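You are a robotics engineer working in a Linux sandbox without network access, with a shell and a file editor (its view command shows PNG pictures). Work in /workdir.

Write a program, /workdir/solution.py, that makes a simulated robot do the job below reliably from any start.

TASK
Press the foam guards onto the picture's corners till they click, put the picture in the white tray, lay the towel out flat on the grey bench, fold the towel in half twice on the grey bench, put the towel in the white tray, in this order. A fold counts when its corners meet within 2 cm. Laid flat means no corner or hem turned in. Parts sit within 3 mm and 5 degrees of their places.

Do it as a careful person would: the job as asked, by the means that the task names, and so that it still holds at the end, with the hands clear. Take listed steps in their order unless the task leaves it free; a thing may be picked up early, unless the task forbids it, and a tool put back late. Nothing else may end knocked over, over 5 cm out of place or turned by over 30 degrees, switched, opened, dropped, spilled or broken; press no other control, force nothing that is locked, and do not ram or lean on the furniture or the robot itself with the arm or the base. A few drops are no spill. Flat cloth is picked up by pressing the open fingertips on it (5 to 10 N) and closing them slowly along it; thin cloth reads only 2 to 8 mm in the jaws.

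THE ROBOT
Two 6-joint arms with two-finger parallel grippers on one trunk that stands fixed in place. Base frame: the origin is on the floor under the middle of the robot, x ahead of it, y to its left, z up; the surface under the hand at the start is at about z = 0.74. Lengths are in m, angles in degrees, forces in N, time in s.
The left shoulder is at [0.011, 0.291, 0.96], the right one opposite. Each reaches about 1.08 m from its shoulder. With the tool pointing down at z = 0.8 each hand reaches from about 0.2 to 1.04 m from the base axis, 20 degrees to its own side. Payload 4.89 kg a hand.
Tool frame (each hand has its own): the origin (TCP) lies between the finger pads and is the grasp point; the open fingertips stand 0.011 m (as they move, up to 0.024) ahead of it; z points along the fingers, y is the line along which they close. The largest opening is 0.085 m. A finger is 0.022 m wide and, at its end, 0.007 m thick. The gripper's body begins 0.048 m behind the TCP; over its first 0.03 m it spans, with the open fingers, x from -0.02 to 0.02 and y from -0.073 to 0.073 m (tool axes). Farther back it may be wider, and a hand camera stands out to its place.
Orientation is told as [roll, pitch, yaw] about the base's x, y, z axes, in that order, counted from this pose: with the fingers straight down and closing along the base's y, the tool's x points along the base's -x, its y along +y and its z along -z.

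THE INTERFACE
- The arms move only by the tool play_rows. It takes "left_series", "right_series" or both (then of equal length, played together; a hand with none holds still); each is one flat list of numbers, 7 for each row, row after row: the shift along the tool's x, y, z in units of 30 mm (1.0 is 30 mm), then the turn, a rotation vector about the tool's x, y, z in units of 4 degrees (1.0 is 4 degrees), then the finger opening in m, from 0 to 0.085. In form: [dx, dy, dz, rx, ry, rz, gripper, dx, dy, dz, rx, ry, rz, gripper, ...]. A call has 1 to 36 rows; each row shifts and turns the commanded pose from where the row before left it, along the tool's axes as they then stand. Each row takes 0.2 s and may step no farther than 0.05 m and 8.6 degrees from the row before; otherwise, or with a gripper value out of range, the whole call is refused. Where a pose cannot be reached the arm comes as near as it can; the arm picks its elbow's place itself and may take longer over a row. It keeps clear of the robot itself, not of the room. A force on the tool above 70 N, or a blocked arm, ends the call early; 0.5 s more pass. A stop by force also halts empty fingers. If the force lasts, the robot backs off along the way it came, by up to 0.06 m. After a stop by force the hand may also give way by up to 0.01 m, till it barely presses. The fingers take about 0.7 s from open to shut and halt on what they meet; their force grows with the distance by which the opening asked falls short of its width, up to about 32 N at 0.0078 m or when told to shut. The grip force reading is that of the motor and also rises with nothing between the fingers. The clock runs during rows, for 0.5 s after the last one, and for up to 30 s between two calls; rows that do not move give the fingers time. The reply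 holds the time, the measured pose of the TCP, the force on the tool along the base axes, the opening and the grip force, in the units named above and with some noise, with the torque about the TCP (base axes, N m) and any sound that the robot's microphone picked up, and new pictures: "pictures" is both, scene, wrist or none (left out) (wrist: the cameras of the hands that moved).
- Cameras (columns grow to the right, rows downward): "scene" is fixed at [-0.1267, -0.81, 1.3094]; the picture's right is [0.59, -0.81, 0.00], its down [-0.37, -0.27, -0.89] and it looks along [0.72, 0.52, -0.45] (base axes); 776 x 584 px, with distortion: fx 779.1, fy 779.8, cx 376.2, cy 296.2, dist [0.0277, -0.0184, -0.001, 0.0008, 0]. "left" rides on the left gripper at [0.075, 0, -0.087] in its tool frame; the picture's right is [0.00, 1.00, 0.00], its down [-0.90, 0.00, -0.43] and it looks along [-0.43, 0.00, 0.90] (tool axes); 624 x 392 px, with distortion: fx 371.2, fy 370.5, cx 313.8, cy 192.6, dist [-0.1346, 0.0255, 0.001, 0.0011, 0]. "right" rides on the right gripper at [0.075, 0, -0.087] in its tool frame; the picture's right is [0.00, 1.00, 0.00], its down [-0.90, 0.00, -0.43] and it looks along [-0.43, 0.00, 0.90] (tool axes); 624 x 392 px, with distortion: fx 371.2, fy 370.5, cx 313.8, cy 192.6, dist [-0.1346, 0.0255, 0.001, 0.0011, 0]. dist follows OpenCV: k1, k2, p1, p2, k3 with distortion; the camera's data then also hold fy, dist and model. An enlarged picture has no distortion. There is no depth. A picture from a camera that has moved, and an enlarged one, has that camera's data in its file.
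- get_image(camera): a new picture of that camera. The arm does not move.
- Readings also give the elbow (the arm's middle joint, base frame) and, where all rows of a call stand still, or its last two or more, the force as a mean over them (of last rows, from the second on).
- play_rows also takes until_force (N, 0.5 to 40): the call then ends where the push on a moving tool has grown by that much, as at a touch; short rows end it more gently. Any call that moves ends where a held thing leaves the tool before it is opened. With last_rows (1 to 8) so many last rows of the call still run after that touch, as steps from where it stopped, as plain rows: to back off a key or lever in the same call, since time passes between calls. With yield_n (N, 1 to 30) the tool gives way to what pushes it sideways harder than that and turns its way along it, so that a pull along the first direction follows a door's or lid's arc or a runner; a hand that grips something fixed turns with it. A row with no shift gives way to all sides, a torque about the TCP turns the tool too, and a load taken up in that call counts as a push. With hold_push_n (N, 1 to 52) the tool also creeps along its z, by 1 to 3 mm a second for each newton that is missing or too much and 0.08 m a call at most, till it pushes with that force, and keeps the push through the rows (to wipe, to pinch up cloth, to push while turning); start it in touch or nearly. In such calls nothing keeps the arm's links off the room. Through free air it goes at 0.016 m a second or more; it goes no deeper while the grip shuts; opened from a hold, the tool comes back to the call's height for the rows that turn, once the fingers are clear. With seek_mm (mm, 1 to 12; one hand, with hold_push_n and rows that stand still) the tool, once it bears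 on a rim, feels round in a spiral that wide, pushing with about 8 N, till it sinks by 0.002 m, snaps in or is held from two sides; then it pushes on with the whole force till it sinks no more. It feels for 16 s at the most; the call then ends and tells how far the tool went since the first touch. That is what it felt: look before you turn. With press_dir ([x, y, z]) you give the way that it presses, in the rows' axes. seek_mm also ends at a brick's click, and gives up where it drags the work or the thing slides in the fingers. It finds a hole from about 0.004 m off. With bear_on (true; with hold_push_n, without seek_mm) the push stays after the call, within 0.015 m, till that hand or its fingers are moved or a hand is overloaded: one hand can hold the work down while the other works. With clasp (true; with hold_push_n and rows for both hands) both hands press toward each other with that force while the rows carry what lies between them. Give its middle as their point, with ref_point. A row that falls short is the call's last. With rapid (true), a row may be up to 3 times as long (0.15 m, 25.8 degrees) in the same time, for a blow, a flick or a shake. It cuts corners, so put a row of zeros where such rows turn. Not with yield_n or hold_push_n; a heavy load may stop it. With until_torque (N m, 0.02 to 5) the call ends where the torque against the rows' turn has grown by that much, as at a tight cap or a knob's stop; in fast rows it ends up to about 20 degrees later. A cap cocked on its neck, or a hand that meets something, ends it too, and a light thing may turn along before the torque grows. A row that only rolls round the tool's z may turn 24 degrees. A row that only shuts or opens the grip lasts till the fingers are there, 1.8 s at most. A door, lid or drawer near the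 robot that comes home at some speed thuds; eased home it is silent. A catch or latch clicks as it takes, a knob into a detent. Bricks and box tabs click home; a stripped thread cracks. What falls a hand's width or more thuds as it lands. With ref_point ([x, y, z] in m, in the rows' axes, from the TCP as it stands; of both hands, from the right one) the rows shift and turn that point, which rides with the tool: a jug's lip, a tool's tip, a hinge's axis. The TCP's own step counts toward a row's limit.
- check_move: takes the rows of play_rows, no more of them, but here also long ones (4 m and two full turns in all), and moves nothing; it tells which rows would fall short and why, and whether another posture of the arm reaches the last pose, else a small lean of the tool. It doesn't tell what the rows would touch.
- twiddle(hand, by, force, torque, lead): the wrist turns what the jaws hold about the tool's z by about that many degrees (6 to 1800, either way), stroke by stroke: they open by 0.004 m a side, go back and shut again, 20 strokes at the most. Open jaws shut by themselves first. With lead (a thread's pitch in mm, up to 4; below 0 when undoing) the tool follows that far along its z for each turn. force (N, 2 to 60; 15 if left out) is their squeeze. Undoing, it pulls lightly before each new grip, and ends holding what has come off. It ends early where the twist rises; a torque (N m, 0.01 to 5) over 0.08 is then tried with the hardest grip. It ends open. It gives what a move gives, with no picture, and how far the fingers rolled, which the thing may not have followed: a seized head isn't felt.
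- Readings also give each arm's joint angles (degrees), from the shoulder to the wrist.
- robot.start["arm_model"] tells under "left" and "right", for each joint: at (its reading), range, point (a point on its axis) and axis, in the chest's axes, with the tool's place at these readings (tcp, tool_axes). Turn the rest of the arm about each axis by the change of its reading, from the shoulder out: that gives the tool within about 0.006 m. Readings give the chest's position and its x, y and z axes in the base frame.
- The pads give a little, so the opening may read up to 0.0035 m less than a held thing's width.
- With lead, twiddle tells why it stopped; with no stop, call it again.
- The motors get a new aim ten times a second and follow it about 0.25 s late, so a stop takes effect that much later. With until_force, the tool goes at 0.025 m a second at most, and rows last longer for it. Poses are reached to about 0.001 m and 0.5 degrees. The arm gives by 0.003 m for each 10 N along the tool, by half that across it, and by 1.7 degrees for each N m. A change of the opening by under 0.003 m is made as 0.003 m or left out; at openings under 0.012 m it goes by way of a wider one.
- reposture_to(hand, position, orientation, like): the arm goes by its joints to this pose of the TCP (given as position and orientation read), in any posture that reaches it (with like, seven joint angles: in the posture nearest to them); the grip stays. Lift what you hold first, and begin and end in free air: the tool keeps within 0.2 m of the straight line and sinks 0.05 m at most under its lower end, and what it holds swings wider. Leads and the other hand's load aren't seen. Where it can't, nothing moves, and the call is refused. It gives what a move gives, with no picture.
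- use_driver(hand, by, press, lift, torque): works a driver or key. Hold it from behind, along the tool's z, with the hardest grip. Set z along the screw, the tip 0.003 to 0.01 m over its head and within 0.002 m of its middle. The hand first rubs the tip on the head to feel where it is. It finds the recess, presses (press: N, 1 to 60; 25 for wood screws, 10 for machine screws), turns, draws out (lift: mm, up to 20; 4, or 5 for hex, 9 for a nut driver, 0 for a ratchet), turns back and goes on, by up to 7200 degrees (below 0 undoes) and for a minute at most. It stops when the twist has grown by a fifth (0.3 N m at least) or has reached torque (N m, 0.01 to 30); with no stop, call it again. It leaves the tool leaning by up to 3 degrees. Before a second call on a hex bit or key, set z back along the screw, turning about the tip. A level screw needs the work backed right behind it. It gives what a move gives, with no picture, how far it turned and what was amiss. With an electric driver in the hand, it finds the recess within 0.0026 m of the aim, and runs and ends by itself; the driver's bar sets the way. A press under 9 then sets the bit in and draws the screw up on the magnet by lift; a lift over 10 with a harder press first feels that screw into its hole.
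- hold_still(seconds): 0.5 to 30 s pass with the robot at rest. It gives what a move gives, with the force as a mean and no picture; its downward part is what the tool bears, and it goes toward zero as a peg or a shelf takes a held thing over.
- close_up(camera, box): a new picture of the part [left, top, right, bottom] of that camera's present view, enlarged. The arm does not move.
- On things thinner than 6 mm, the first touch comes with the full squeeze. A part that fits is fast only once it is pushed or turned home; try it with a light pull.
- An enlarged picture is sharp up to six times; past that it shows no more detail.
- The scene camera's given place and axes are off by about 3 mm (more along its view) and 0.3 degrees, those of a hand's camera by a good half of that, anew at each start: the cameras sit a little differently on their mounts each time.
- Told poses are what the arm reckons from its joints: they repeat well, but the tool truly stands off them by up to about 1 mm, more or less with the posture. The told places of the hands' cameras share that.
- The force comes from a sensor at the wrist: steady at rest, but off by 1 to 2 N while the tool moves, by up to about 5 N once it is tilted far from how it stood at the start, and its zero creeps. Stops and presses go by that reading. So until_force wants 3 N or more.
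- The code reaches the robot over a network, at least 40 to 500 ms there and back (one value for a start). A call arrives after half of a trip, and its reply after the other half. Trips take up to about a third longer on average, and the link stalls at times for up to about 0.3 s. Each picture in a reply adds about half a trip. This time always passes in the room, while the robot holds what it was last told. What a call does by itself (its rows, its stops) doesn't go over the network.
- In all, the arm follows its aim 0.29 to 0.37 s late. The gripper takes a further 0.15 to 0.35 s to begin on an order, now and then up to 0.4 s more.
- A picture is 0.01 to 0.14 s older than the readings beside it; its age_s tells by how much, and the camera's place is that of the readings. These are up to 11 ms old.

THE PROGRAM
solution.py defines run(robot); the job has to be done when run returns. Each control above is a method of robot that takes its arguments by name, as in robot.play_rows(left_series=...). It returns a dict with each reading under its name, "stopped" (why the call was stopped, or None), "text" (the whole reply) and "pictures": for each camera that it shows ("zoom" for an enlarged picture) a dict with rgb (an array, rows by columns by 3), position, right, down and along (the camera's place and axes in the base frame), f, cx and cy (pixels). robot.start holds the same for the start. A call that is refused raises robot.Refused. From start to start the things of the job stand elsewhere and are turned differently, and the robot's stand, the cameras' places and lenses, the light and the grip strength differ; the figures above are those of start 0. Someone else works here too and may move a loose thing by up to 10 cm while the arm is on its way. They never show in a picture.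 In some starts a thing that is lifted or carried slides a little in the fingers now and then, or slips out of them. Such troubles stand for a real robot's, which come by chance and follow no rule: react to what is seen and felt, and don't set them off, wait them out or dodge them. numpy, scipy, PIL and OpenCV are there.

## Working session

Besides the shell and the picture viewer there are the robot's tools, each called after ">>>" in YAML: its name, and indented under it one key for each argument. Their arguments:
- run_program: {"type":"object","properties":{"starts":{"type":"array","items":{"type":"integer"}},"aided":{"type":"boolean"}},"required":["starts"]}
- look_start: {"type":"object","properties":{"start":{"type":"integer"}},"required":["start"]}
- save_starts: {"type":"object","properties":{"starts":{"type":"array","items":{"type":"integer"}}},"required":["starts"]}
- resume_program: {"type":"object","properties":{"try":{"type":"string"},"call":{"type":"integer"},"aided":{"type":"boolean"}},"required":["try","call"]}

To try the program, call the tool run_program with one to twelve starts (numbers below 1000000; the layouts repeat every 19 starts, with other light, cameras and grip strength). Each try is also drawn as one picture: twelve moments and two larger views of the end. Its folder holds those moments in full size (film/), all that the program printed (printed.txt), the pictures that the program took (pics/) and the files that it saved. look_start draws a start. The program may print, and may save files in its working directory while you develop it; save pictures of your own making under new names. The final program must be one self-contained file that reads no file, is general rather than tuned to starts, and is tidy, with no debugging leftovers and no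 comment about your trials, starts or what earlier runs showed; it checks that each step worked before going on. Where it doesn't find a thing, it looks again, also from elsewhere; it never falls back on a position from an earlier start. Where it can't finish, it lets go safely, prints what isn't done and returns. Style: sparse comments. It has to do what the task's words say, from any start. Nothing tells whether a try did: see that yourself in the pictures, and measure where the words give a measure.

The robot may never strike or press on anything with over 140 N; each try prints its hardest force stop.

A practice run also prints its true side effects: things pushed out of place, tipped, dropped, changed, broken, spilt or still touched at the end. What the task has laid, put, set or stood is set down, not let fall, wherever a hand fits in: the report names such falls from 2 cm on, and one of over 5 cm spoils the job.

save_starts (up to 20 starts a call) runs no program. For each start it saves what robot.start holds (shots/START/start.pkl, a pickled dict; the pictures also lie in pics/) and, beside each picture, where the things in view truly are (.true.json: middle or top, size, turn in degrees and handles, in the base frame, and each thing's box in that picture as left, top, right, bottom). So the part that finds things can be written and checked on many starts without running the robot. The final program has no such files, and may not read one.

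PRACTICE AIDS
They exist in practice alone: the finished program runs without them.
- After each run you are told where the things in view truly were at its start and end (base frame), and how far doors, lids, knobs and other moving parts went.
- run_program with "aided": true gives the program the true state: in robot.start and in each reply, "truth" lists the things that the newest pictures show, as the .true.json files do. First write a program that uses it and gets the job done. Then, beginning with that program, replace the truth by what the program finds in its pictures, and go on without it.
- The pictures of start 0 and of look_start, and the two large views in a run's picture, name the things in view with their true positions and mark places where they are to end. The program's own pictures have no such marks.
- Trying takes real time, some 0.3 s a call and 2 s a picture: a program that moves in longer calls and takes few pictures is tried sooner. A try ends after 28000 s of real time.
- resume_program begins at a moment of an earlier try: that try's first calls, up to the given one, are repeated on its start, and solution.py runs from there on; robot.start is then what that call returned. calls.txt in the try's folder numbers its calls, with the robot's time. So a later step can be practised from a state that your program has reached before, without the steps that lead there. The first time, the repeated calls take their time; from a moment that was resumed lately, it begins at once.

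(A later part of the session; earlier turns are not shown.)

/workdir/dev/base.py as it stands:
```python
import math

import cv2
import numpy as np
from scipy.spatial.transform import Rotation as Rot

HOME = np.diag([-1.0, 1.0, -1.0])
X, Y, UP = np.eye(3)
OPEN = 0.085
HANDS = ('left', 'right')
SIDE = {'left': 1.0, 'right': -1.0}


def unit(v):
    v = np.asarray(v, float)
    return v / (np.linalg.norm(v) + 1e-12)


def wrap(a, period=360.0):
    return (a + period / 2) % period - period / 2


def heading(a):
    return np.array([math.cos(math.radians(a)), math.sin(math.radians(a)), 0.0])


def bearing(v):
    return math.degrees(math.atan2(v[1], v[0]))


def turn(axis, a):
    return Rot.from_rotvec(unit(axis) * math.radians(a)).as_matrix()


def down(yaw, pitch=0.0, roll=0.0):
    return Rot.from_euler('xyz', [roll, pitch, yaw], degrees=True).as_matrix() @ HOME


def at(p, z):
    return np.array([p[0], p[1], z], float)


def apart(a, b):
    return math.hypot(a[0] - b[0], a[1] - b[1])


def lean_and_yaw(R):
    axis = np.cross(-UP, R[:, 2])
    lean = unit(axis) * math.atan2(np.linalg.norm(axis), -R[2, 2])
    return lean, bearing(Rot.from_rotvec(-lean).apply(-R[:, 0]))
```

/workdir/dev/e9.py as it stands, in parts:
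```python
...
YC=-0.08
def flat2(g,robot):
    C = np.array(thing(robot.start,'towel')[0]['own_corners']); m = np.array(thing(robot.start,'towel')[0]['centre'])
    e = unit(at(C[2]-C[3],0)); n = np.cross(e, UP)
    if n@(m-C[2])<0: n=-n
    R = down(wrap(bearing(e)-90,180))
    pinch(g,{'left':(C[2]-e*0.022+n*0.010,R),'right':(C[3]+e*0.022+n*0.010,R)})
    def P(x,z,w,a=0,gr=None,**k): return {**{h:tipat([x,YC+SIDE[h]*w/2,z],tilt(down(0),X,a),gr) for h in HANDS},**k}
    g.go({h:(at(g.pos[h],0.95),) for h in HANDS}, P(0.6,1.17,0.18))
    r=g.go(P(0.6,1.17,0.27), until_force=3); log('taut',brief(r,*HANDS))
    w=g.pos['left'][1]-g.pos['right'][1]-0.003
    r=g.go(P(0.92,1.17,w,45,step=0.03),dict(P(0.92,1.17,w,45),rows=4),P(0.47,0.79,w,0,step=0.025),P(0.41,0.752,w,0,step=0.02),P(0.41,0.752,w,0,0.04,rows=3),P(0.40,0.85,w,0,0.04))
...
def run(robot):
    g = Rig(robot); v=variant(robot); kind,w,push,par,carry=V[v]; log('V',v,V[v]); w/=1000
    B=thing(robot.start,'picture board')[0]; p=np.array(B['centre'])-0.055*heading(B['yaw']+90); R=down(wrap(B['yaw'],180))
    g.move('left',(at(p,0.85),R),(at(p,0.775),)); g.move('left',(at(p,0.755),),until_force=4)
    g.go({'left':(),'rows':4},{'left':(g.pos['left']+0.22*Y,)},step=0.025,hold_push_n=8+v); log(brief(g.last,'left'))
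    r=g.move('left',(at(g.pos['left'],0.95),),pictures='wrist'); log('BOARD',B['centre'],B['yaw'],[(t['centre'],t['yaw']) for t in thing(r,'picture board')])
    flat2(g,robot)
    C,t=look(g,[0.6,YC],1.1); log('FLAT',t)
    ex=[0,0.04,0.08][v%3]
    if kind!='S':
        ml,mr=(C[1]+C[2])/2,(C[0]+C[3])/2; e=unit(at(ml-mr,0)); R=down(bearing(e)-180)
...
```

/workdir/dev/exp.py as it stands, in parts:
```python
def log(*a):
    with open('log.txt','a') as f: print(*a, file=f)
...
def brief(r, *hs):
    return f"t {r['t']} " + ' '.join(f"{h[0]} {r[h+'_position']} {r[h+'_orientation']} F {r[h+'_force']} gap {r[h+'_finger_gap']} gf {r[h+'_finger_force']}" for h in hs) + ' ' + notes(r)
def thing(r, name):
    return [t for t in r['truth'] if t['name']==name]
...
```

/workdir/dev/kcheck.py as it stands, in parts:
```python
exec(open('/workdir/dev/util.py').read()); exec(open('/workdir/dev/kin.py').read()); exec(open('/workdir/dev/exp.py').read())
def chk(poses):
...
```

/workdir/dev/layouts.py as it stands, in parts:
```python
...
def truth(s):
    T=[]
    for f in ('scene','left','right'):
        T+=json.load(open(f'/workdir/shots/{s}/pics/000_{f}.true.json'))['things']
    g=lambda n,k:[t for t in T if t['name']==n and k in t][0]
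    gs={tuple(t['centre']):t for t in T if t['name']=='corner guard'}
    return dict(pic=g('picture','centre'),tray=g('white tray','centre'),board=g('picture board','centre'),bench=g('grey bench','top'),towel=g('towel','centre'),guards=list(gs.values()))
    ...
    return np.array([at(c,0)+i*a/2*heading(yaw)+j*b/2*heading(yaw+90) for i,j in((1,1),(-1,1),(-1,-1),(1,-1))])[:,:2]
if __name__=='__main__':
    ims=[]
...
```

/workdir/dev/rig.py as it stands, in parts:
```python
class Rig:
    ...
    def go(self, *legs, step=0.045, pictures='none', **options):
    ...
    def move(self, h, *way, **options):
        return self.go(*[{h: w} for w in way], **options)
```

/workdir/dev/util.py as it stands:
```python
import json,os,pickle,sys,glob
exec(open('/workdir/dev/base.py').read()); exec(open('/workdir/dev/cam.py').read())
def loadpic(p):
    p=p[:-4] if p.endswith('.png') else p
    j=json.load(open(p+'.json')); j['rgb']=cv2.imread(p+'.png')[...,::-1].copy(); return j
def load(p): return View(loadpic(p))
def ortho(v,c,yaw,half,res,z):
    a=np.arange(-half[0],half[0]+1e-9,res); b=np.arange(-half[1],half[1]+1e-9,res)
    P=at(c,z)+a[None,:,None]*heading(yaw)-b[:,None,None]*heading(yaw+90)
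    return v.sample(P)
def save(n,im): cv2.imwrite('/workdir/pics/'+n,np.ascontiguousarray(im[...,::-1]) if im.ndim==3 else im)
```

View /workdir/pics/m.png

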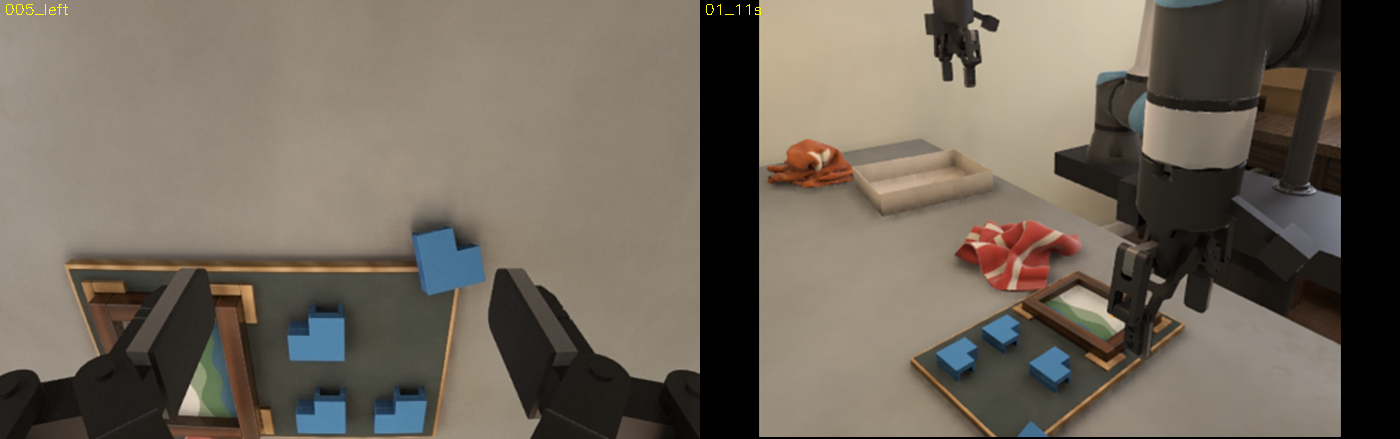

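```bash
cd /workdir; cat > /tmp/v.py <<'EOF'
exec(open('/workdir/dev/layouts.py').read().split("if __name__")[0])
ims=[]
for s in (1,4,5,8,10,11,14,15,16,0,9,18):
    t=truth(s); c=np.array(t['towel']['own_corners'][2]); best=None
    for f in ('left','right','scene'):
        v=load(f'/workdir/shots/{s}/pics/000_{f}.png'); im=ortho(v,c,-90,(0.2,0.15),0.00085,0.76)
        sc=(im.max(2)>45).mean()*(0.7 if f=='scene' else 1)
        if best is None or sc>best[0]: best=(sc,im)
    im=best[1].copy(); cv2.putText(im,str(s),(4,24),0,0.8,(255,255,0),2); ims.append(im)
save('m.png',np.vstack([np.hstack(ims[i:i+4]) for i in range(0,12,4)]))
EOF
python3 /tmp/v.py
```

```text
(no output)
```

View /workdir/pics/m.png

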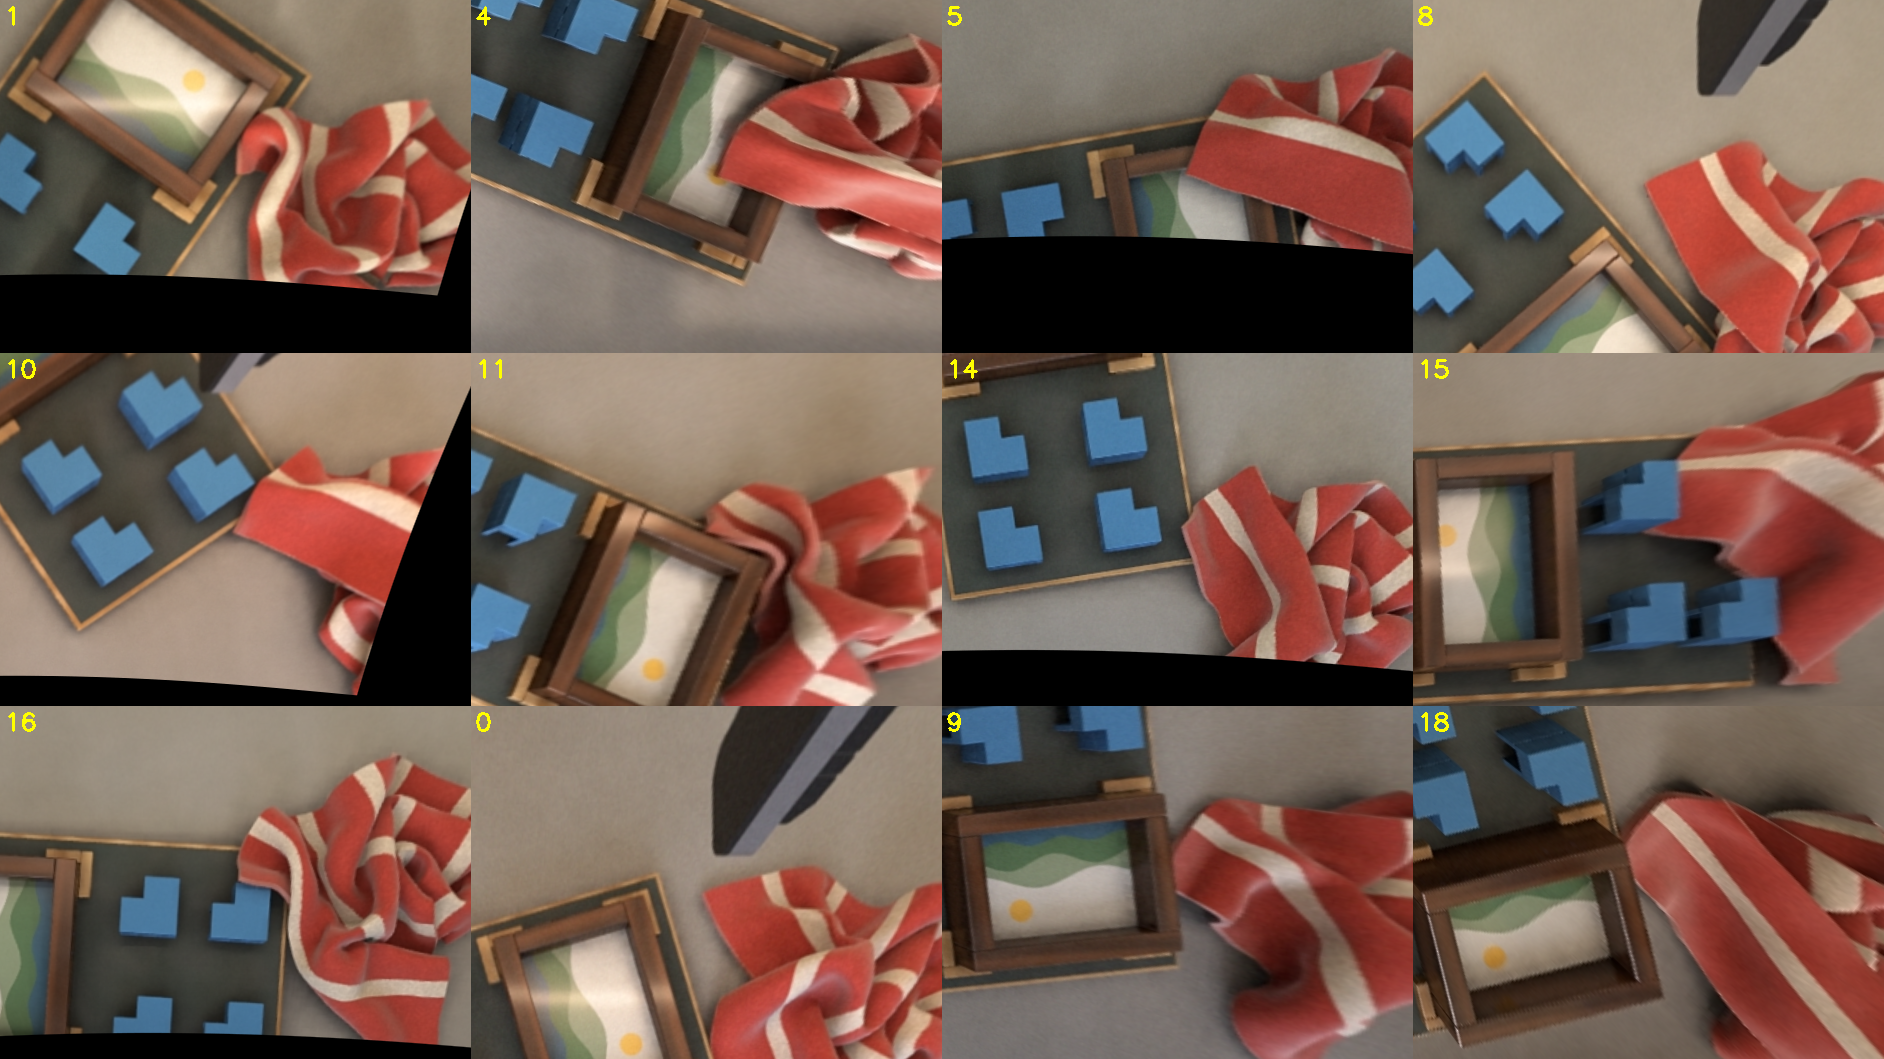

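```bash
cd /workdir; python3 - <<'EOF'
s=open('dev/e9.py').read()
a=s.index("    B=thing(robot.start,'picture board')"); b=s.index("    flat2(g,robot)\n    C,t")
s=s[:a]+'''    B=thing(robot.start,'picture')[0]; p=np.array(B['centre'])-0.056*heading(B['yaw']+90); R=down(wrap(B['yaw'],180))
    g.move('left',(at(p,0.85),R,0.034),(at(p,0.80),)); r=g.move('left',(at(p,0.775),),until_force=4); log('glass',brief(r,'left'))
    g.move('left',(g.pos['left']+0.002*UP,),(None,None,0.0)); log(brief(g.last,'left'))
    g.go({'left':(g.pos['left']+0.12*Y-0.001*UP,)},step=0.025); log(brief(g.last,'left'))
    g.go({'left':(g.pos['left']+0.12*Y,)},step=0.025); log(brief(g.last,'left'))
    r=g.move('left',(None,None,0.034),(at(g.pos['left'],0.95),),pictures='wrist'); log('BOARD',[(t['centre'],t['yaw']) for t in thing(r,'picture board')+thing(r,'picture')])
    if thing(r,'picture board')[0]['centre'][1]<0.22: return
'''+s[b:]
open('dev/e9.py','w').write(s)
EOF
cat dev/base.py dev/cam.py dev/kin.py dev/rig.py dev/exp.py dev/e9.py > solution.py
```

```text
(no output)
```

>>> run_program:
  starts: [9,28,47,66,85,104,123,142,161,180,199,218]
  aided: true

```text
start 9: the program ran to its end; ended at 123 s after 38 calls; force stops 0; side effects: none; picture: runs/011_start9/film.png
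truly, at the start (base frame, m): corner guard middle [0.774, 0.004, 0.763], turned 96.0 degrees; corner guard middle [0.699, -0.004, 0.763], turned 96.0 degrees; corner guard middle [0.764, 0.103, 0.763], turned 96.0 degrees; corner guard middle [0.688, 0.095, 0.763], turned 96.0 degrees; picture middle [0.566, 0.032, 0.764], turned 96.0 degrees; white tray top [0.516, -0.661, 0.744], turned -94.0 degrees; towel middle [0.536, -0.218, 0.761], its own corners [[0.495, -0.244, 0.743], [0.578, -0.324, 0.743], [0.561, -0.082, 0.743], [0.383, -0.206, 0.743]], 29% lying open; grey bench top [0.72, -0.32, 0.74], turned -90.0 degrees; picture board middle [0.644, 0.04, 0.749], turned 96.0 degrees; white tray middle [0.516, -0.661, 0.767], turned -94.0 degrees
truly, at the end (base frame, m): corner guard middle [0.773, 0.237, 0.763], turned 95.0 degrees; corner guard middle [0.698, 0.231, 0.763], turned 95.0 degrees; corner guard middle [0.765, 0.336, 0.763], turned 94.0 degrees; corner guard middle [0.689, 0.331, 0.763], turned 95.0 degrees; picture middle [0.567, 0.27, 0.764], turned 96.0 degrees; towel middle [0.596, -0.073, 0.756], its own corners [[0.662, 0.023, 0.743], [0.6, -0.032, 0.743], [0.617, -0.034, 0.742], [0.668, 0.011, 0.743]], 25% lying open; grey bench top [0.72, -0.32, 0.74], turned -90.0 degrees; picture board middle [0.644, 0.277, 0.749], turned 95.0 degrees

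start 28: the program ran to its end; ended at 142 s after 38 calls; force stops 0; side effects: none; picture: runs/011_start28/film.png
truly, at the start (base frame, m): corner guard middle [0.774, 0.004, 0.763], turned 96.0 degrees; corner guard middle [0.699, -0.004, 0.763], turned 96.0 degrees; corner guard middle [0.764, 0.104, 0.763], turned 96.0 degrees; corner guard middle [0.688, 0.096, 0.763], turned 96.0 degrees; picture middle [0.566, 0.032, 0.764], turned 96.0 degrees; white tray top [0.516, -0.66, 0.744], turned -94.0 degrees; towel middle [0.536, -0.218, 0.761], its own corners [[0.495, -0.244, 0.743], [0.578, -0.324, 0.743], [0.562, -0.082, 0.743], [0.383, -0.206, 0.743]], 29% lying open; grey bench top [0.72, -0.32, 0.74], turned -90.0 degrees; picture board middle [0.644, 0.04, 0.749], turned 96.0 degrees; white tray middle [0.516, -0.66, 0.767], turned -94.0 degrees
truly, at the end (base frame, m): corner guard middle [0.774, 0.236, 0.763], turned 95.0 degrees; corner guard middle [0.699, 0.23, 0.763], turned 95.0 degrees; corner guard middle [0.766, 0.336, 0.763], turned 95.0 degrees; corner guard middle [0.69, 0.33, 0.763], turned 95.0 degrees; picture middle [0.568, 0.269, 0.764], turned 96.0 degrees; towel middle [0.592, -0.061, 0.753], its own corners [[0.682, 0.046, 0.748], [0.535, 0.001, 0.742], [0.671, 0.03, 0.743], [0.679, 0.041, 0.744]], 30% lying open; grey bench top [0.72, -0.32, 0.74], turned -90.0 degrees; picture board middle [0.645, 0.276, 0.749], turned 96.0 degrees

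start 47: the program ran to its end; ended at 131 s after 38 calls; force stops 0; side effects: none; picture: runs/011_start47/film.png
truly, at the start (base frame, m): corner guard middle [0.774, 0.004, 0.763], turned 96.0 degrees; corner guard middle [0.699, -0.004, 0.763], turned 96.0 degrees; corner guard middle [0.764, 0.103, 0.763], turned 96.0 degrees; corner guard middle [0.688, 0.095, 0.763], turned 96.0 degrees; picture middle [0.566, 0.032, 0.764], turned 96.0 degrees; white tray top [0.516, -0.661, 0.744], turned -94.0 degrees; towel middle [0.536, -0.218, 0.761], its own corners [[0.495, -0.244, 0.743], [0.578, -0.324, 0.743], [0.561, -0.082, 0.743], [0.383, -0.206, 0.743]], 29% lying open; grey bench top [0.72, -0.32, 0.74], turned -90.0 degrees; picture board middle [0.644, 0.04, 0.749], turned 96.0 degrees; white tray middle [0.516, -0.661, 0.767], turned -94.0 degrees
truly, at the end (base frame, m): corner guard middle [0.773, 0.234, 0.763], turned 94.0 degrees; corner guard middle [0.698, 0.229, 0.763], turned 94.0 degrees; corner guard middle [0.765, 0.332, 0.763], turned 94.0 degrees; corner guard middle [0.69, 0.328, 0.763], turned 94.0 degrees; picture middle [0.567, 0.269, 0.764], turned 96.0 degrees; towel middle [0.592, -0.082, 0.754], its own corners [[0.68, 0.015, 0.745], [0.583, 0.037, 0.743], [0.674, -0.006, 0.743], [0.684, 0.001, 0.747]], 30% lying open; grey bench top [0.72, -0.32, 0.74], turned -90.0 degrees; picture board middle [0.644, 0.276, 0.749], turned 95.0 degrees

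start 66: the program ran to its end; ended at 125 s after 38 calls; force stops 0; side effects: none; picture: runs/011_start66/film.png
truly, at the start (base frame, m): corner guard middle [0.774, 0.004, 0.763], turned 96.0 degrees; corner guard middle [0.699, -0.004, 0.763], turned 96.0 degrees; corner guard middle [0.764, 0.104, 0.763], turned 96.0 degrees; corner guard middle [0.688, 0.096, 0.763], turned 96.0 degrees; picture middle [0.566, 0.032, 0.764], turned 96.0 degrees; white tray top [0.516, -0.66, 0.744], turned -94.0 degrees; towel middle [0.536, -0.218, 0.761], its own corners [[0.495, -0.244, 0.743], [0.578, -0.324, 0.743], [0.562, -0.082, 0.743], [0.383, -0.206, 0.743]], 29% lying open; grey bench top [0.72, -0.32, 0.74], turned -90.0 degrees; picture board middle [0.644, 0.04, 0.749], turned 96.0 degrees; white tray middle [0.516, -0.66, 0.767], turned -94.0 degrees
truly, at the end (base frame, m): corner guard middle [0.773, 0.237, 0.763], turned 95.0 degrees; corner guard middle [0.697, 0.231, 0.763], turned 95.0 degrees; corner guard middle [0.764, 0.336, 0.763], turned 95.0 degrees; corner guard middle [0.689, 0.33, 0.763], turned 95.0 degrees; picture middle [0.566, 0.27, 0.764], turned 96.0 degrees; towel middle [0.595, -0.07, 0.756], its own corners [[0.667, 0.025, 0.743], [0.567, -0.031, 0.743], [0.62, -0.023, 0.742], [0.65, 0.027, 0.743]], 25% lying open; grey bench top [0.72, -0.32, 0.74], turned -90.0 degrees; picture board middle [0.644, 0.277, 0.749], turned 95.0 degrees

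start 85: the program ran to its end; ended at 135 s after 38 calls; force stops 0; side effects: none; picture: runs/011_start85/film.png
truly, at the start (base frame, m): corner guard middle [0.774, 0.004, 0.763], turned 96.0 degrees; corner guard middle [0.699, -0.004, 0.763], turned 96.0 degrees; corner guard middle [0.764, 0.103, 0.763], turned 96.0 degrees; corner guard middle [0.688, 0.095, 0.763], turned 96.0 degrees; picture middle [0.566, 0.032, 0.764], turned 96.0 degrees; white tray top [0.516, -0.661, 0.744], turned -94.0 degrees; towel middle [0.536, -0.218, 0.761], its own corners [[0.495, -0.244, 0.743], [0.578, -0.324, 0.743], [0.561, -0.082, 0.743], [0.383, -0.206, 0.743]], 29% lying open; grey bench top [0.72, -0.32, 0.74], turned -90.0 degrees; picture board middle [0.644, 0.04, 0.749], turned 96.0 degrees; white tray middle [0.516, -0.661, 0.767], turned -94.0 degrees
truly, at the end (base frame, m): corner guard middle [0.773, 0.236, 0.763], turned 95.0 degrees; corner guard middle [0.698, 0.231, 0.763], turned 95.0 degrees; corner guard middle [0.765, 0.337, 0.763], turned 95.0 degrees; corner guard middle [0.689, 0.331, 0.763], turned 95.0 degrees; picture middle [0.567, 0.27, 0.764], turned 96.0 degrees; white tray top [0.516, -0.661, 0.744], turned -94.0 degrees; towel middle [0.603, -0.074, 0.754], its own corners [[0.688, 0.022, 0.745], [0.642, 0.027, 0.743], [0.673, 0.01, 0.743], [0.684, 0.013, 0.744]], 27% lying open; grey bench top [0.72, -0.32, 0.74], turned -90.0 degrees; picture board middle [0.644, 0.277, 0.749], turned 96.0 degrees

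start 104: the program ran to its end; ended at 142 s after 38 calls; force stops 0; side effects: none; picture: runs/011_start104/film.png
truly, at the start (base frame, m): corner guard middle [0.774, 0.004, 0.763], turned 96.0 degrees; corner guard middle [0.699, -0.004, 0.763], turned 96.0 degrees; corner guard middle [0.764, 0.104, 0.763], turned 96.0 degrees; corner guard middle [0.688, 0.096, 0.763], turned 96.0 degrees; picture middle [0.566, 0.032, 0.764], turned 96.0 degrees; white tray top [0.516, -0.66, 0.744], turned -94.0 degrees; towel middle [0.536, -0.218, 0.761], its own corners [[0.495, -0.244, 0.743], [0.578, -0.324, 0.743], [0.562, -0.082, 0.743], [0.383, -0.206, 0.743]], 29% lying open; grey bench top [0.72, -0.32, 0.74], turned -90.0 degrees; picture board middle [0.644, 0.04, 0.749], turned 96.0 degrees; white tray middle [0.516, -0.66, 0.767], turned -94.0 degrees
truly, at the end (base frame, m): corner guard middle [0.773, 0.237, 0.763], turned 95.0 degrees; corner guard middle [0.698, 0.231, 0.763], turned 96.0 degrees; corner guard middle [0.765, 0.336, 0.763], turned 95.0 degrees; corner guard middle [0.689, 0.33, 0.763], turned 95.0 degrees; picture middle [0.567, 0.27, 0.764], turned 96.0 degrees; towel middle [0.562, -0.082, 0.766], its own corners [[0.539, -0.045, 0.751], [0.511, -0.048, 0.746], [0.542, -0.043, 0.743], [0.585, -0.057, 0.769]], 18% lying open; grey bench top [0.72, -0.32, 0.74], turned -90.0 degrees; picture board middle [0.644, 0.277, 0.749], turned 95.0 degrees

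start 123: the program ran to its end; ended at 140 s after 38 calls; force stops 0; side effects: none; picture: runs/011_start123/film.png
truly, at the start (base frame, m): corner guard middle [0.774, 0.004, 0.763], turned 96.0 degrees; corner guard middle [0.699, -0.004, 0.763], turned 96.0 degrees; corner guard middle [0.764, 0.103, 0.763], turned 96.0 degrees; corner guard middle [0.688, 0.095, 0.763], turned 96.0 degrees; picture middle [0.566, 0.032, 0.764], turned 96.0 degrees; white tray top [0.516, -0.661, 0.744], turned -94.0 degrees; towel middle [0.536, -0.218, 0.761], its own corners [[0.495, -0.244, 0.743], [0.578, -0.324, 0.743], [0.561, -0.082, 0.743], [0.383, -0.206, 0.743]], 29% lying open; grey bench top [0.72, -0.32, 0.74], turned -90.0 degrees; picture board middle [0.644, 0.04, 0.749], turned 96.0 degrees; white tray middle [0.516, -0.661, 0.767], turned -94.0 degrees
truly, at the end (base frame, m): corner guard middle [0.772, 0.238, 0.763], turned 95.0 degrees; corner guard middle [0.697, 0.231, 0.763], turned 95.0 degrees; corner guard middle [0.764, 0.337, 0.763], turned 95.0 degrees; corner guard middle [0.688, 0.331, 0.763], turned 95.0 degrees; picture middle [0.566, 0.27, 0.764], turned 96.0 degrees; towel middle [0.573, -0.065, 0.757], its own corners [[0.515, 0.006, 0.749], [0.515, 0.011, 0.744], [0.531, -0.068, 0.743], [0.696, -0.056, 0.744]], 25% lying open; picture board middle [0.643, 0.277, 0.749], turned 95.0 degrees

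start 142: the program ran to its end; ended at 138 s after 38 calls; force stops 0; side effects: none; picture: runs/011_start142/film.png
truly, at the start (base frame, m): corner guard middle [0.774, 0.004, 0.763], turned 96.0 degrees; corner guard middle [0.699, -0.004, 0.763], turned 96.0 degrees; corner guard middle [0.764, 0.104, 0.763], turned 96.0 degrees; corner guard middle [0.688, 0.096, 0.763], turned 96.0 degrees; picture middle [0.566, 0.032, 0.764], turned 96.0 degrees; white tray top [0.516, -0.66, 0.744], turned -94.0 degrees; towel middle [0.536, -0.218, 0.761], its own corners [[0.495, -0.244, 0.743], [0.578, -0.324, 0.743], [0.562, -0.082, 0.743], [0.383, -0.206, 0.743]], 29% lying open; grey bench top [0.72, -0.32, 0.74], turned -90.0 degrees; picture board middle [0.644, 0.04, 0.749], turned 96.0 degrees; white tray middle [0.516, -0.66, 0.767], turned -94.0 degrees
truly, at the end (base frame, m): corner guard middle [0.77, 0.231, 0.763], turned 91.0 degrees; corner guard middle [0.697, 0.229, 0.763], turned 95.0 degrees; corner guard middle [0.766, 0.329, 0.763], turned 93.0 degrees; corner guard middle [0.69, 0.326, 0.763], turned 92.0 degrees; picture middle [0.567, 0.269, 0.764], turned 96.0 degrees; towel middle [0.582, -0.049, 0.764], its own corners [[0.526, -0.062, 0.743], [0.569, -0.079, 0.743], [0.56, -0.081, 0.746], [0.569, 0.056, 0.743]], 21% lying open; grey bench top [0.72, -0.32, 0.74], turned -90.0 degrees; picture board middle [0.645, 0.276, 0.749], turned 96.0 degrees

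start 161: the program ran to its end; ended at 136 s after 37 calls; force stops 0; side effects: none; picture: runs/011_start161/film.png
truly, at the start (base frame, m): corner guard middle [0.774, 0.004, 0.763], turned 96.0 degrees; corner guard middle [0.699, -0.004, 0.763], turned 96.0 degrees; corner guard middle [0.764, 0.104, 0.763], turned 96.0 degrees; corner guard middle [0.688, 0.096, 0.763], turned 96.0 degrees; picture middle [0.566, 0.032, 0.764], turned 96.0 degrees; white tray top [0.516, -0.66, 0.744], turned -94.0 degrees; towel middle [0.536, -0.218, 0.761], its own corners [[0.495, -0.244, 0.743], [0.578, -0.324, 0.743], [0.562, -0.082, 0.743], [0.383, -0.206, 0.743]], 29% lying open; grey bench top [0.72, -0.32, 0.74], turned -90.0 degrees; picture board middle [0.644, 0.04, 0.749], turned 96.0 degrees; white tray middle [0.516, -0.66, 0.767], turned -94.0 degrees
truly, at the end (base frame, m): corner guard middle [0.774, 0.238, 0.763], turned 95.0 degrees; corner guard middle [0.699, 0.232, 0.763], turned 95.0 degrees; corner guard middle [0.765, 0.338, 0.763], turned 95.0 degrees; corner guard middle [0.689, 0.332, 0.763], turned 95.0 degrees; picture middle [0.566, 0.27, 0.764], turned 96.0 degrees; white tray top [0.516, -0.66, 0.744], turned -94.0 degrees; towel middle [0.6, -0.075, 0.758], its own corners [[0.524, 0.017, 0.75], [0.584, -0.008, 0.742], [0.604, -0.007, 0.743], [0.552, 0.013, 0.77]], 24% lying open; grey bench top [0.72, -0.32, 0.74], turned -90.0 degrees; picture board middle [0.644, 0.277, 0.749], turned 96.0 degrees

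start 180: the program ran to its end; ended at 118 s after 37 calls; force stops 0; side effects: none; picture: runs/011_start180/film.png
truly, at the start (base frame, m): corner guard middle [0.774, 0.004, 0.763], turned 96.0 degrees; corner guard middle [0.699, -0.004, 0.763], turned 96.0 degrees; corner guard middle [0.764, 0.103, 0.763], turned 96.0 degrees; corner guard middle [0.688, 0.095, 0.763], turned 96.0 degrees; picture middle [0.566, 0.032, 0.764], turned 96.0 degrees; white tray top [0.516, -0.661, 0.744], turned -94.0 degrees; towel middle [0.536, -0.218, 0.761], its own corners [[0.495, -0.244, 0.743], [0.578, -0.324, 0.743], [0.561, -0.082, 0.743], [0.383, -0.206, 0.743]], 29% lying open; grey bench top [0.72, -0.32, 0.74], turned -90.0 degrees; picture board middle [0.644, 0.04, 0.749], turned 96.0 degrees; white tray middle [0.516, -0.661, 0.767], turned -94.0 degrees
truly, at the end (base frame, m): corner guard middle [0.773, 0.236, 0.763], turned 95.0 degrees; corner guard middle [0.697, 0.23, 0.763], turned 95.0 degrees; corner guard middle [0.764, 0.336, 0.763], turned 95.0 degrees; corner guard middle [0.688, 0.33, 0.763], turned 95.0 degrees; picture middle [0.566, 0.27, 0.764], turned 96.0 degrees; towel middle [0.598, -0.06, 0.754], its own corners [[0.504, 0.023, 0.757], [0.531, 0.04, 0.744], [0.523, 0.024, 0.743], [0.539, 0.031, 0.766]], 27% lying open; grey bench top [0.72, -0.32, 0.74], turned -90.0 degrees; picture board middle [0.643, 0.276, 0.749], turned 95.0 degrees

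start 199: the program ran to its end; ended at 125 s after 38 calls; force stops 0; side effects: none; picture: runs/011_start199/film.png
truly, at the start (base frame, m): corner guard middle [0.774, 0.004, 0.763], turned 96.0 degrees; corner guard middle [0.699, -0.004, 0.763], turned 96.0 degrees; corner guard middle [0.764, 0.103, 0.763], turned 96.0 degrees; corner guard middle [0.688, 0.095, 0.763], turned 96.0 degrees; picture middle [0.566, 0.032, 0.764], turned 96.0 degrees; white tray top [0.516, -0.661, 0.744], turned -94.0 degrees; towel middle [0.536, -0.218, 0.761], its own corners [[0.495, -0.244, 0.743], [0.578, -0.324, 0.743], [0.561, -0.082, 0.743], [0.383, -0.206, 0.743]], 29% lying open; grey bench top [0.72, -0.32, 0.74], turned -90.0 degrees; picture board middle [0.644, 0.04, 0.749], turned 96.0 degrees; white tray middle [0.516, -0.661, 0.767], turned -94.0 degrees
truly, at the end (base frame, m): corner guard middle [0.772, 0.23, 0.763], turned 94.0 degrees; corner guard middle [0.697, 0.227, 0.763], turned 94.0 degrees; corner guard middle [0.766, 0.327, 0.763], turned 93.0 degrees; corner guard middle [0.69, 0.324, 0.763], turned 93.0 degrees; picture middle [0.568, 0.268, 0.764], turned 96.0 degrees; white tray top [0.516, -0.661, 0.744], turned -94.0 degrees; towel middle [0.583, -0.074, 0.752], its own corners [[0.696, -0.024, 0.748], [0.699, -0.011, 0.751], [0.67, 0.0, 0.743], [0.686, -0.025, 0.744]], 27% lying open; grey bench top [0.72, -0.32, 0.74], turned -90.0 degrees; picture board middle [0.645, 0.275, 0.749], turned 96.0 degrees

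start 218: the program ran to its end; ended at 141 s after 38 calls; force stops 0; side effects: none; picture: runs/011_start218/film.png
truly, at the start (base frame, m): corner guard middle [0.774, 0.004, 0.763], turned 96.0 degrees; corner guard middle [0.699, -0.004, 0.763], turned 96.0 degrees; corner guard middle [0.764, 0.104, 0.763], turned 96.0 degrees; corner guard middle [0.688, 0.096, 0.763], turned 96.0 degrees; picture middle [0.566, 0.032, 0.764], turned 96.0 degrees; white tray top [0.516, -0.66, 0.744], turned -94.0 degrees; towel middle [0.536, -0.218, 0.761], its own corners [[0.495, -0.244, 0.743], [0.578, -0.324, 0.743], [0.562, -0.082, 0.743], [0.383, -0.206, 0.743]], 29% lying open; grey bench top [0.72, -0.32, 0.74], turned -90.0 degrees; picture board middle [0.644, 0.04, 0.749], turned 96.0 degrees; white tray middle [0.516, -0.66, 0.767], turned -94.0 degrees
truly, at the end (base frame, m): corner guard middle [0.771, 0.232, 0.763], turned 93.0 degrees; corner guard middle [0.696, 0.229, 0.763], turned 94.0 degrees; corner guard middle [0.765, 0.33, 0.763], turned 93.0 degrees; corner guard middle [0.689, 0.325, 0.763], turned 93.0 degrees; picture middle [0.567, 0.269, 0.764], turned 96.0 degrees; towel middle [0.588, -0.071, 0.753], its own corners [[0.696, -0.023, 0.755], [0.699, -0.016, 0.761], [0.696, -0.013, 0.743], [0.689, -0.01, 0.75]], 25% lying open; grey bench top [0.72, -0.32, 0.74], turned -90.0 degrees; picture board middle [0.644, 0.275, 0.749], turned 96.0 degrees
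```

```bash
cd /workdir; for s in 9 28 47 66 85 104 123 142 161 180 199 218; do head -1 runs/011_start$s/log.txt; grep -E "^(FOLD1|FOLD2|MOVED)" runs/011_start$s/log.txt | cut -c1-200; grep -E "^FLAT" runs/011_start$s/log.txt | sed 's/.*\]\], //'; done; sed -n 2,6p runs/011_start9/log.txt | cut -c1-200
```

```text
V 0 ('M', 60, 12, 0.0, 'F2')
FOLD1 0 (0.51, 0.772) ERR [ 3. 17.  6.] [4. 7. 3.]
FOLD2 (0.28, 0.779) SPREAD 41 [[8, 6, 3], [-28, 8, -1], [8, -12, -1], [11, -2, 0]]
MOVED (0.25, 0.78) SPREAD 83 [[25, 31, 0], [-37, -24, 0], [-20, -26, -1], [31, 19, 0]]
0.98, 0.753)
V 1 ('M', 60, 12, 0.05, 'H')
FOLD1 0.04 (0.5, 0.775) ERR [ 1. 18.  5.] [1. 9. 2.]
FOLD2 (0.27, 0.782) SPREAD 37 [[14, 2, 3], [-22, 9, -2], [-1, -7, -2], [10, -3, 0]]
MOVED (0.3, 0.781) SPREAD 154 [[40, 16, 4], [-107, -28, -2], [29, 1, -1], [37, 12, 0]]
0.99, 0.751)
V 2 ('M', 60, 12, 0.1, 'F1')
FOLD1 0.08 (0.5, 0.77) ERR [ 5. 17.  5.] [5. 9. 2.]
FOLD2 (0.28, 0.776) SPREAD 41 [[8, 5, 2], [-26, 10, -2], [7, -10, -2], [12, -6, 2]]
MOVED (0.3, 0.782) SPREAD 107 [[25, 3, 1], [-72, 25, -1], [19, -18, -1], [29, -11, 3]]
0.99, 0.754)
V 3 ('M', 80, 14, 0.1, 'F2')
FOLD1 0 (0.51, 0.772) ERR [3. 9. 7.] [3. 7. 3.]
FOLD2 (0.27, 0.779) SPREAD 39 [[11, 7, 4], [-27, 1, -2], [6, -8, -2], [10, 0, 1]]
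MOVED (0.25, 0.778) SPREAD 115 [[41, 26, 0], [-59, -30, 0], [-6, -22, -1], [24, 28, 0]]
0.99, 0.756)
V 4 ('M', 60, 8, 0.15, 'S')
FOLD1 0.04 (0.51, 0.764) ERR [ 2. 16.  5.] [3. 9. 2.]
FOLD2 (0.26, 0.775) SPREAD 35 [[11, 4, 3], [-23, 8, -2], [4, -7, -2], [9, -5, 2]]
MOVED (0.27, 0.78) SPREAD 46 [[16, 4, 1], [-30, 9, -1], [1, -8, -1], [12, -5, 0]]
0.99, 0.753)
V 5 ('C', 40, 7, (0, 60), 'F2')
FOLD1 0.08 (0.52, 0.758) ERR [-23. -16.   1.] [-24.   6.   4.]
FOLD2 (0.33, 0.785) SPREAD 254 [[-52, 21, 11], [-72, 11, -3], [-48, 26, -4], [173, -58, -5]]
MOVED (0.18, 0.81) SPREAD 78 [[-5, 3, -1], [-33, 0, -6], [-2, 5, -9], [41, -9, 17]]
0.97, 0.763)
V 6 ('C', 50, 10, (-12, 60), 'H')
FOLD1 0 (0.51, 0.77) ERR [ 4. 12.  6.] [4. 7. 3.]
FOLD2 (0.31, 0.794) SPREAD 255 [[-54, 32, 9], [-50, 41, 0], [-55, 29, -6], [160, -104, -4]]
MOVED (0.25, 0.787) SPREAD 193 [[-49, 33, 4], [-49, 38, -1], [-33, -41, -2], [132, -29, -1]]
1.0, 0.752)
V 7 ('C', 50, 10, (0, 45), 'F1')
FOLD1 0.04 (0.5, 0.774) ERR [ 2. 14.  6.] [2. 9. 2.]
FOLD2 (0.3, 0.792) SPREAD 254 [[-68, 32, -1], [-38, 43, 4], [-42, 29, -1], [146, -105, -1]]
MOVED (0.21, 0.798) SPREAD 137 [[-30, -20, -1], [13, -37, -1], [4, -39, 2], [13, 98, -1]]
1.0, 0.752)
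V 8 ('A', 50, 10, (0, 0), 'F2')
FOLD1 0.08 (0.5, 0.772) ERR [ 3. 14.  6.] [3. 7. 3.]
FOLD2 (0.27, 0.777) SPREAD 29 [[-16, -3, 7], [5, 14, -4], [-2, -1, -10], [11, -11, 8]]
MOVED (0.24, 0.796) SPREAD 84 [[-42, 13, -1], [18, -12, -9], [38, -11, -8], [-14, 9, 19]]
0.99, 0.755)
V 9 ('A', 50, 10, (0, 35), 'H')
FOLD1 0 (0.52, 0.764) ERR [ 4. 13.  7.] [5. 7. 3.]
FOLD2 (0.28, 0.781) SPREAD 33 [[-20, -2, 2], [8, 12, -2], [1, -1, -9], [11, -8, 10]]
MOVED (0.27, 0.772) SPREAD 37 [[-20, -6, 5], [7, 11, -8], [-1, -5, -9], [15, 2, 14]]
0.99, 0.752)
V 10 ('S', 60, 10, 0.08, 'F2')
FOLD1 0.04 (0.51, 0.768) ERR [ 1. 11.  5.] [-2. 10.  5.]
FOLD2 (0.27, 0.773) SPREAD 45 [[9, -12, 0], [14, -1, 5], [-23, 19, -3], [-1, -6, -3]]
MOVED (0.27, 0.775) SPREAD 36 [[8, -9, 2], [11, 4, 5], [-18, 15, -3], [-2, -10, -2]]
0.99, 0.756)
V 11 ('S', 80, 12, 0.08, 'F2')
FOLD1 0.08 (0.52, 0.76) ERR [-1. 12.  5.] [-5. 11.  5.]
FOLD2 (0.27, 0.775) SPREAD 52 [[11, -15, 1], [13, -2, 5], [-25, 22, -3], [0, -6, -3]]
MOVED (0.25, 0.773) SPREAD 18 [[1, -8, 3], [4, -1, 9], [1, 3, -9], [-6, 6, -2]]
0.99, 0.753)
glass t 5.0 l [0.6215, 0.0381, 0.7839] [0.1, 0.1, -84.0] F [0.6, 0.7, 1.1] gap 0.0344 gf 0.1 stopped in row 1 (left hand): the force on the tool changed by as much as was asked; the commanded pose now
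t 6.6 l [0.6214, 0.0382, 0.786] [0.1, 0.0, -84.0] F [-0.2, 0.4, 0.2] gap 0.0179 gf 38.8 
t 8.3 l [0.6214, 0.1557, 0.7863] [0.1, -0.4, -84.1] F [-0.8, -6.3, 2.0] gap 0.0179 gf 39.1 
t 10.1 l [0.6222, 0.2762, 0.7859] [0.2, -0.3, -84.2] F [-1.0, -6.8, 2.7] gap 0.0179 gf 38.4 
BOARD [([0.644, 0.277, 0.749], 95.0), ([0.567, 0.27, 0.764], 96.0)]
```

```bash
cd /workdir; cat > /tmp/v.py <<'EOF'
exec(open('/workdir/dev/util.py').read())
run=sys.argv[1]; ims=[]
for s in map(int,sys.argv[2].split(',')):
    fs=sorted(glob.glob(f'/workdir/runs/{run}_start{s}/pics/*_right.png'))
    for k in map(int,sys.argv[3].split(',')):
        im=ortho(load(fs[k]),[0.60,-0.07],-90,(0.17,0.15),0.00072,0.75).copy(); cv2.putText(im,f'{s} {k}',(4,24),0,0.7,(255,255,0),2); ims.append(im)
while len(ims)%4: ims.append(ims[0]*0)
save('m.png',np.vstack([np.hstack(ims[i:i+4]) for i in range(0,len(ims),4)]))
EOF
python3 /tmp/v.py 011 47,85,123,161,180,218 -2,-1; grep -h " held" runs/011_start{104,123,142,161,180}/log.txt | cut -c1-330
```

```text
 held t 75.3 l [0.487, -0.2235, 0.7761] [0.0, 0.0, 0.1] F [-0.4, 0.7, 1.2] gap 0.0039 gf 37.1 r [0.7135, -0.2238, 0.7779] [0.0, 0.2, 0.1] F [-0.3, -0.2, -0.1] gap 0.0031 gf 37.2 
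 held t 106.0 l [0.4583, -0.0667, 0.7894] [-0.5, 59.7, -179.4] F [1.4, -12.6, -0.3] gap 0.0075 gf 11.4 r [0.4724, -0.219, 0.7976] [0.3, 59.4, -177.3] F [-1.0, 13.9, -0.5] gap 0.0075 gf 10.8 right hand out of reach, approached as far as the arm can: row 19 (row 19: the arm would meet the robot's body; short by 0.012 m and 0.0 deg
 held t 135.5 r [0.647, -0.0806, 0.7862] [-0.1, 0.2, 89.8] F [-0.2, -0.5, -0.3] gap 0.0031 gf 37.1 
 held t 74.5 l [0.47, -0.1997, 0.7773] [0.0, 0.1, 0.2] F [-0.4, 0.4, 1.3] gap 0.0051 gf 6.2 r [0.7307, -0.1999, 0.7776] [-0.1, 0.1, 0.0] F [0.7, 0.3, 0.9] gap 0.0041 gf 33.8 
 held t 105.9 l [0.4696, -0.0414, 0.7801] [-0.9, 59.9, 178.8] F [-0.8, -7.1, 3.4] gap 0.0068 gf 6.3 r [0.4767, -0.1869, 0.7885] [1.3, 59.7, -178.4] F [-0.1, 5.7, 1.6] gap 0.0071 gf 7.2 right hand out of reach, approached as far as the arm can: row 20 (row 20: the arm would meet the robot's body; short by 0.012 m and 0.0 degrees)
 held t 134.3 r [0.5966, -0.0024, 0.7892] [-0.1, 0.0, -0.2] F [-0.2, -0.6, 2.0] gap 0.0116 gf 28.2 
 held t 74.6 l [0.4673, -0.2131, 0.7777] [0.1, 0.0, -0.1] F [0.2, 0.8, 0.9] gap 0.004 gf 32.1 r [0.7332, -0.2123, 0.7757] [0.1, 0.1, 0.0] F [0.1, 1.4, 0.4] gap 0.0059 gf 3.4 
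 held t 103.4 l [0.4601, -0.056, 0.7798] [-0.2, 44.7, -179.9] F [1.8, -9.1, 6.5] gap 0.0043 gf 31.5 r [0.4618, -0.1994, 0.7796] [0.3, 45.6, -179.1] F [3.2, 8.5, 8.9] gap 0.0069 gf 10.2  ([[0.494, -0.047, 0.764], [0.443, -0.018, 0.751], [0.441, -0.033, 0.743], [0.63, -0.161, 0.743]], 0.27, 0.783)
 held t 132.1 r [0.5996, -0.1577, 0.7871] [-0.7, 0.0, -0.2] F [-0.4, 1.2, -0.1] gap 0.002 gf 31.3 
 held t 75.8 l [0.4698, -0.2247, 0.7778] [0.1, -0.1, -0.4] F [-0.2, 0.5, 0.5] gap 0.0053 gf 5.0 r [0.7283, -0.223, 0.7777] [0.1, -0.2, -0.1] F [0.2, 1.5, 0.8] gap 0.004 gf 39.1 
 held t 104.8 l [0.4731, -0.0564, 0.7844] [-0.1, -0.1, -89.9] F [1.0, 0.3, 0.7] gap 0.0035 gf 38.9 r [0.472, -0.2204, 0.7831] [-0.3, -0.1, 89.9] F [0.3, -0.2, 1.9] gap 0.0025 gf 38.4  ([[0.474, -0.041, 0.763], [0.467, -0.019, 0.75], [0.46, -0.032, 0.743], [0.475, -0.043, 0.759]], 0.26, 0.779)
 held t 128.6 r [0.6477, -0.0792, 0.7881] [-0.3, -0.1, 89.9] F [-2.0, 0.1, -0.1] gap 0.0095 gf 32.9 
 held t 66.0 l [0.4698, -0.199, 0.7767] [0.0, 0.0, -0.1] F [0.1, 0.2, 0.6] gap 0.0056 gf 4.6 r [0.7302, -0.1998, 0.7779] [0.1, 0.0, 0.1] F [-0.1, 0.2, 0.7] gap 0.004 gf 30.7 
 held t 88.0 l [0.4608, -0.0321, 0.7855] [34.5, 0.1, -89.8] F [0.5, 0.2, -2.3] gap 0.0032 gf 30.9 r [0.4596, -0.1957, 0.7848] [-35.0, 0.1, 89.9] F [2.1, 0.5, -0.2] gap 0.0032 gf 8.5  ([[0.474, -0.017, 0.769], [0.476, 0.005, 0.75], [0.469, -0.007, 0.743], [0.479, -0.018, 0.767]], 0.26, 0.781)
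 held t 113.0 r [0.5993, -0.0014, 0.7895] [-0.2, -0.2, 0.1] F [-0.3, -1.1, 0.5] gap 0.0132 gf 27.2 
```

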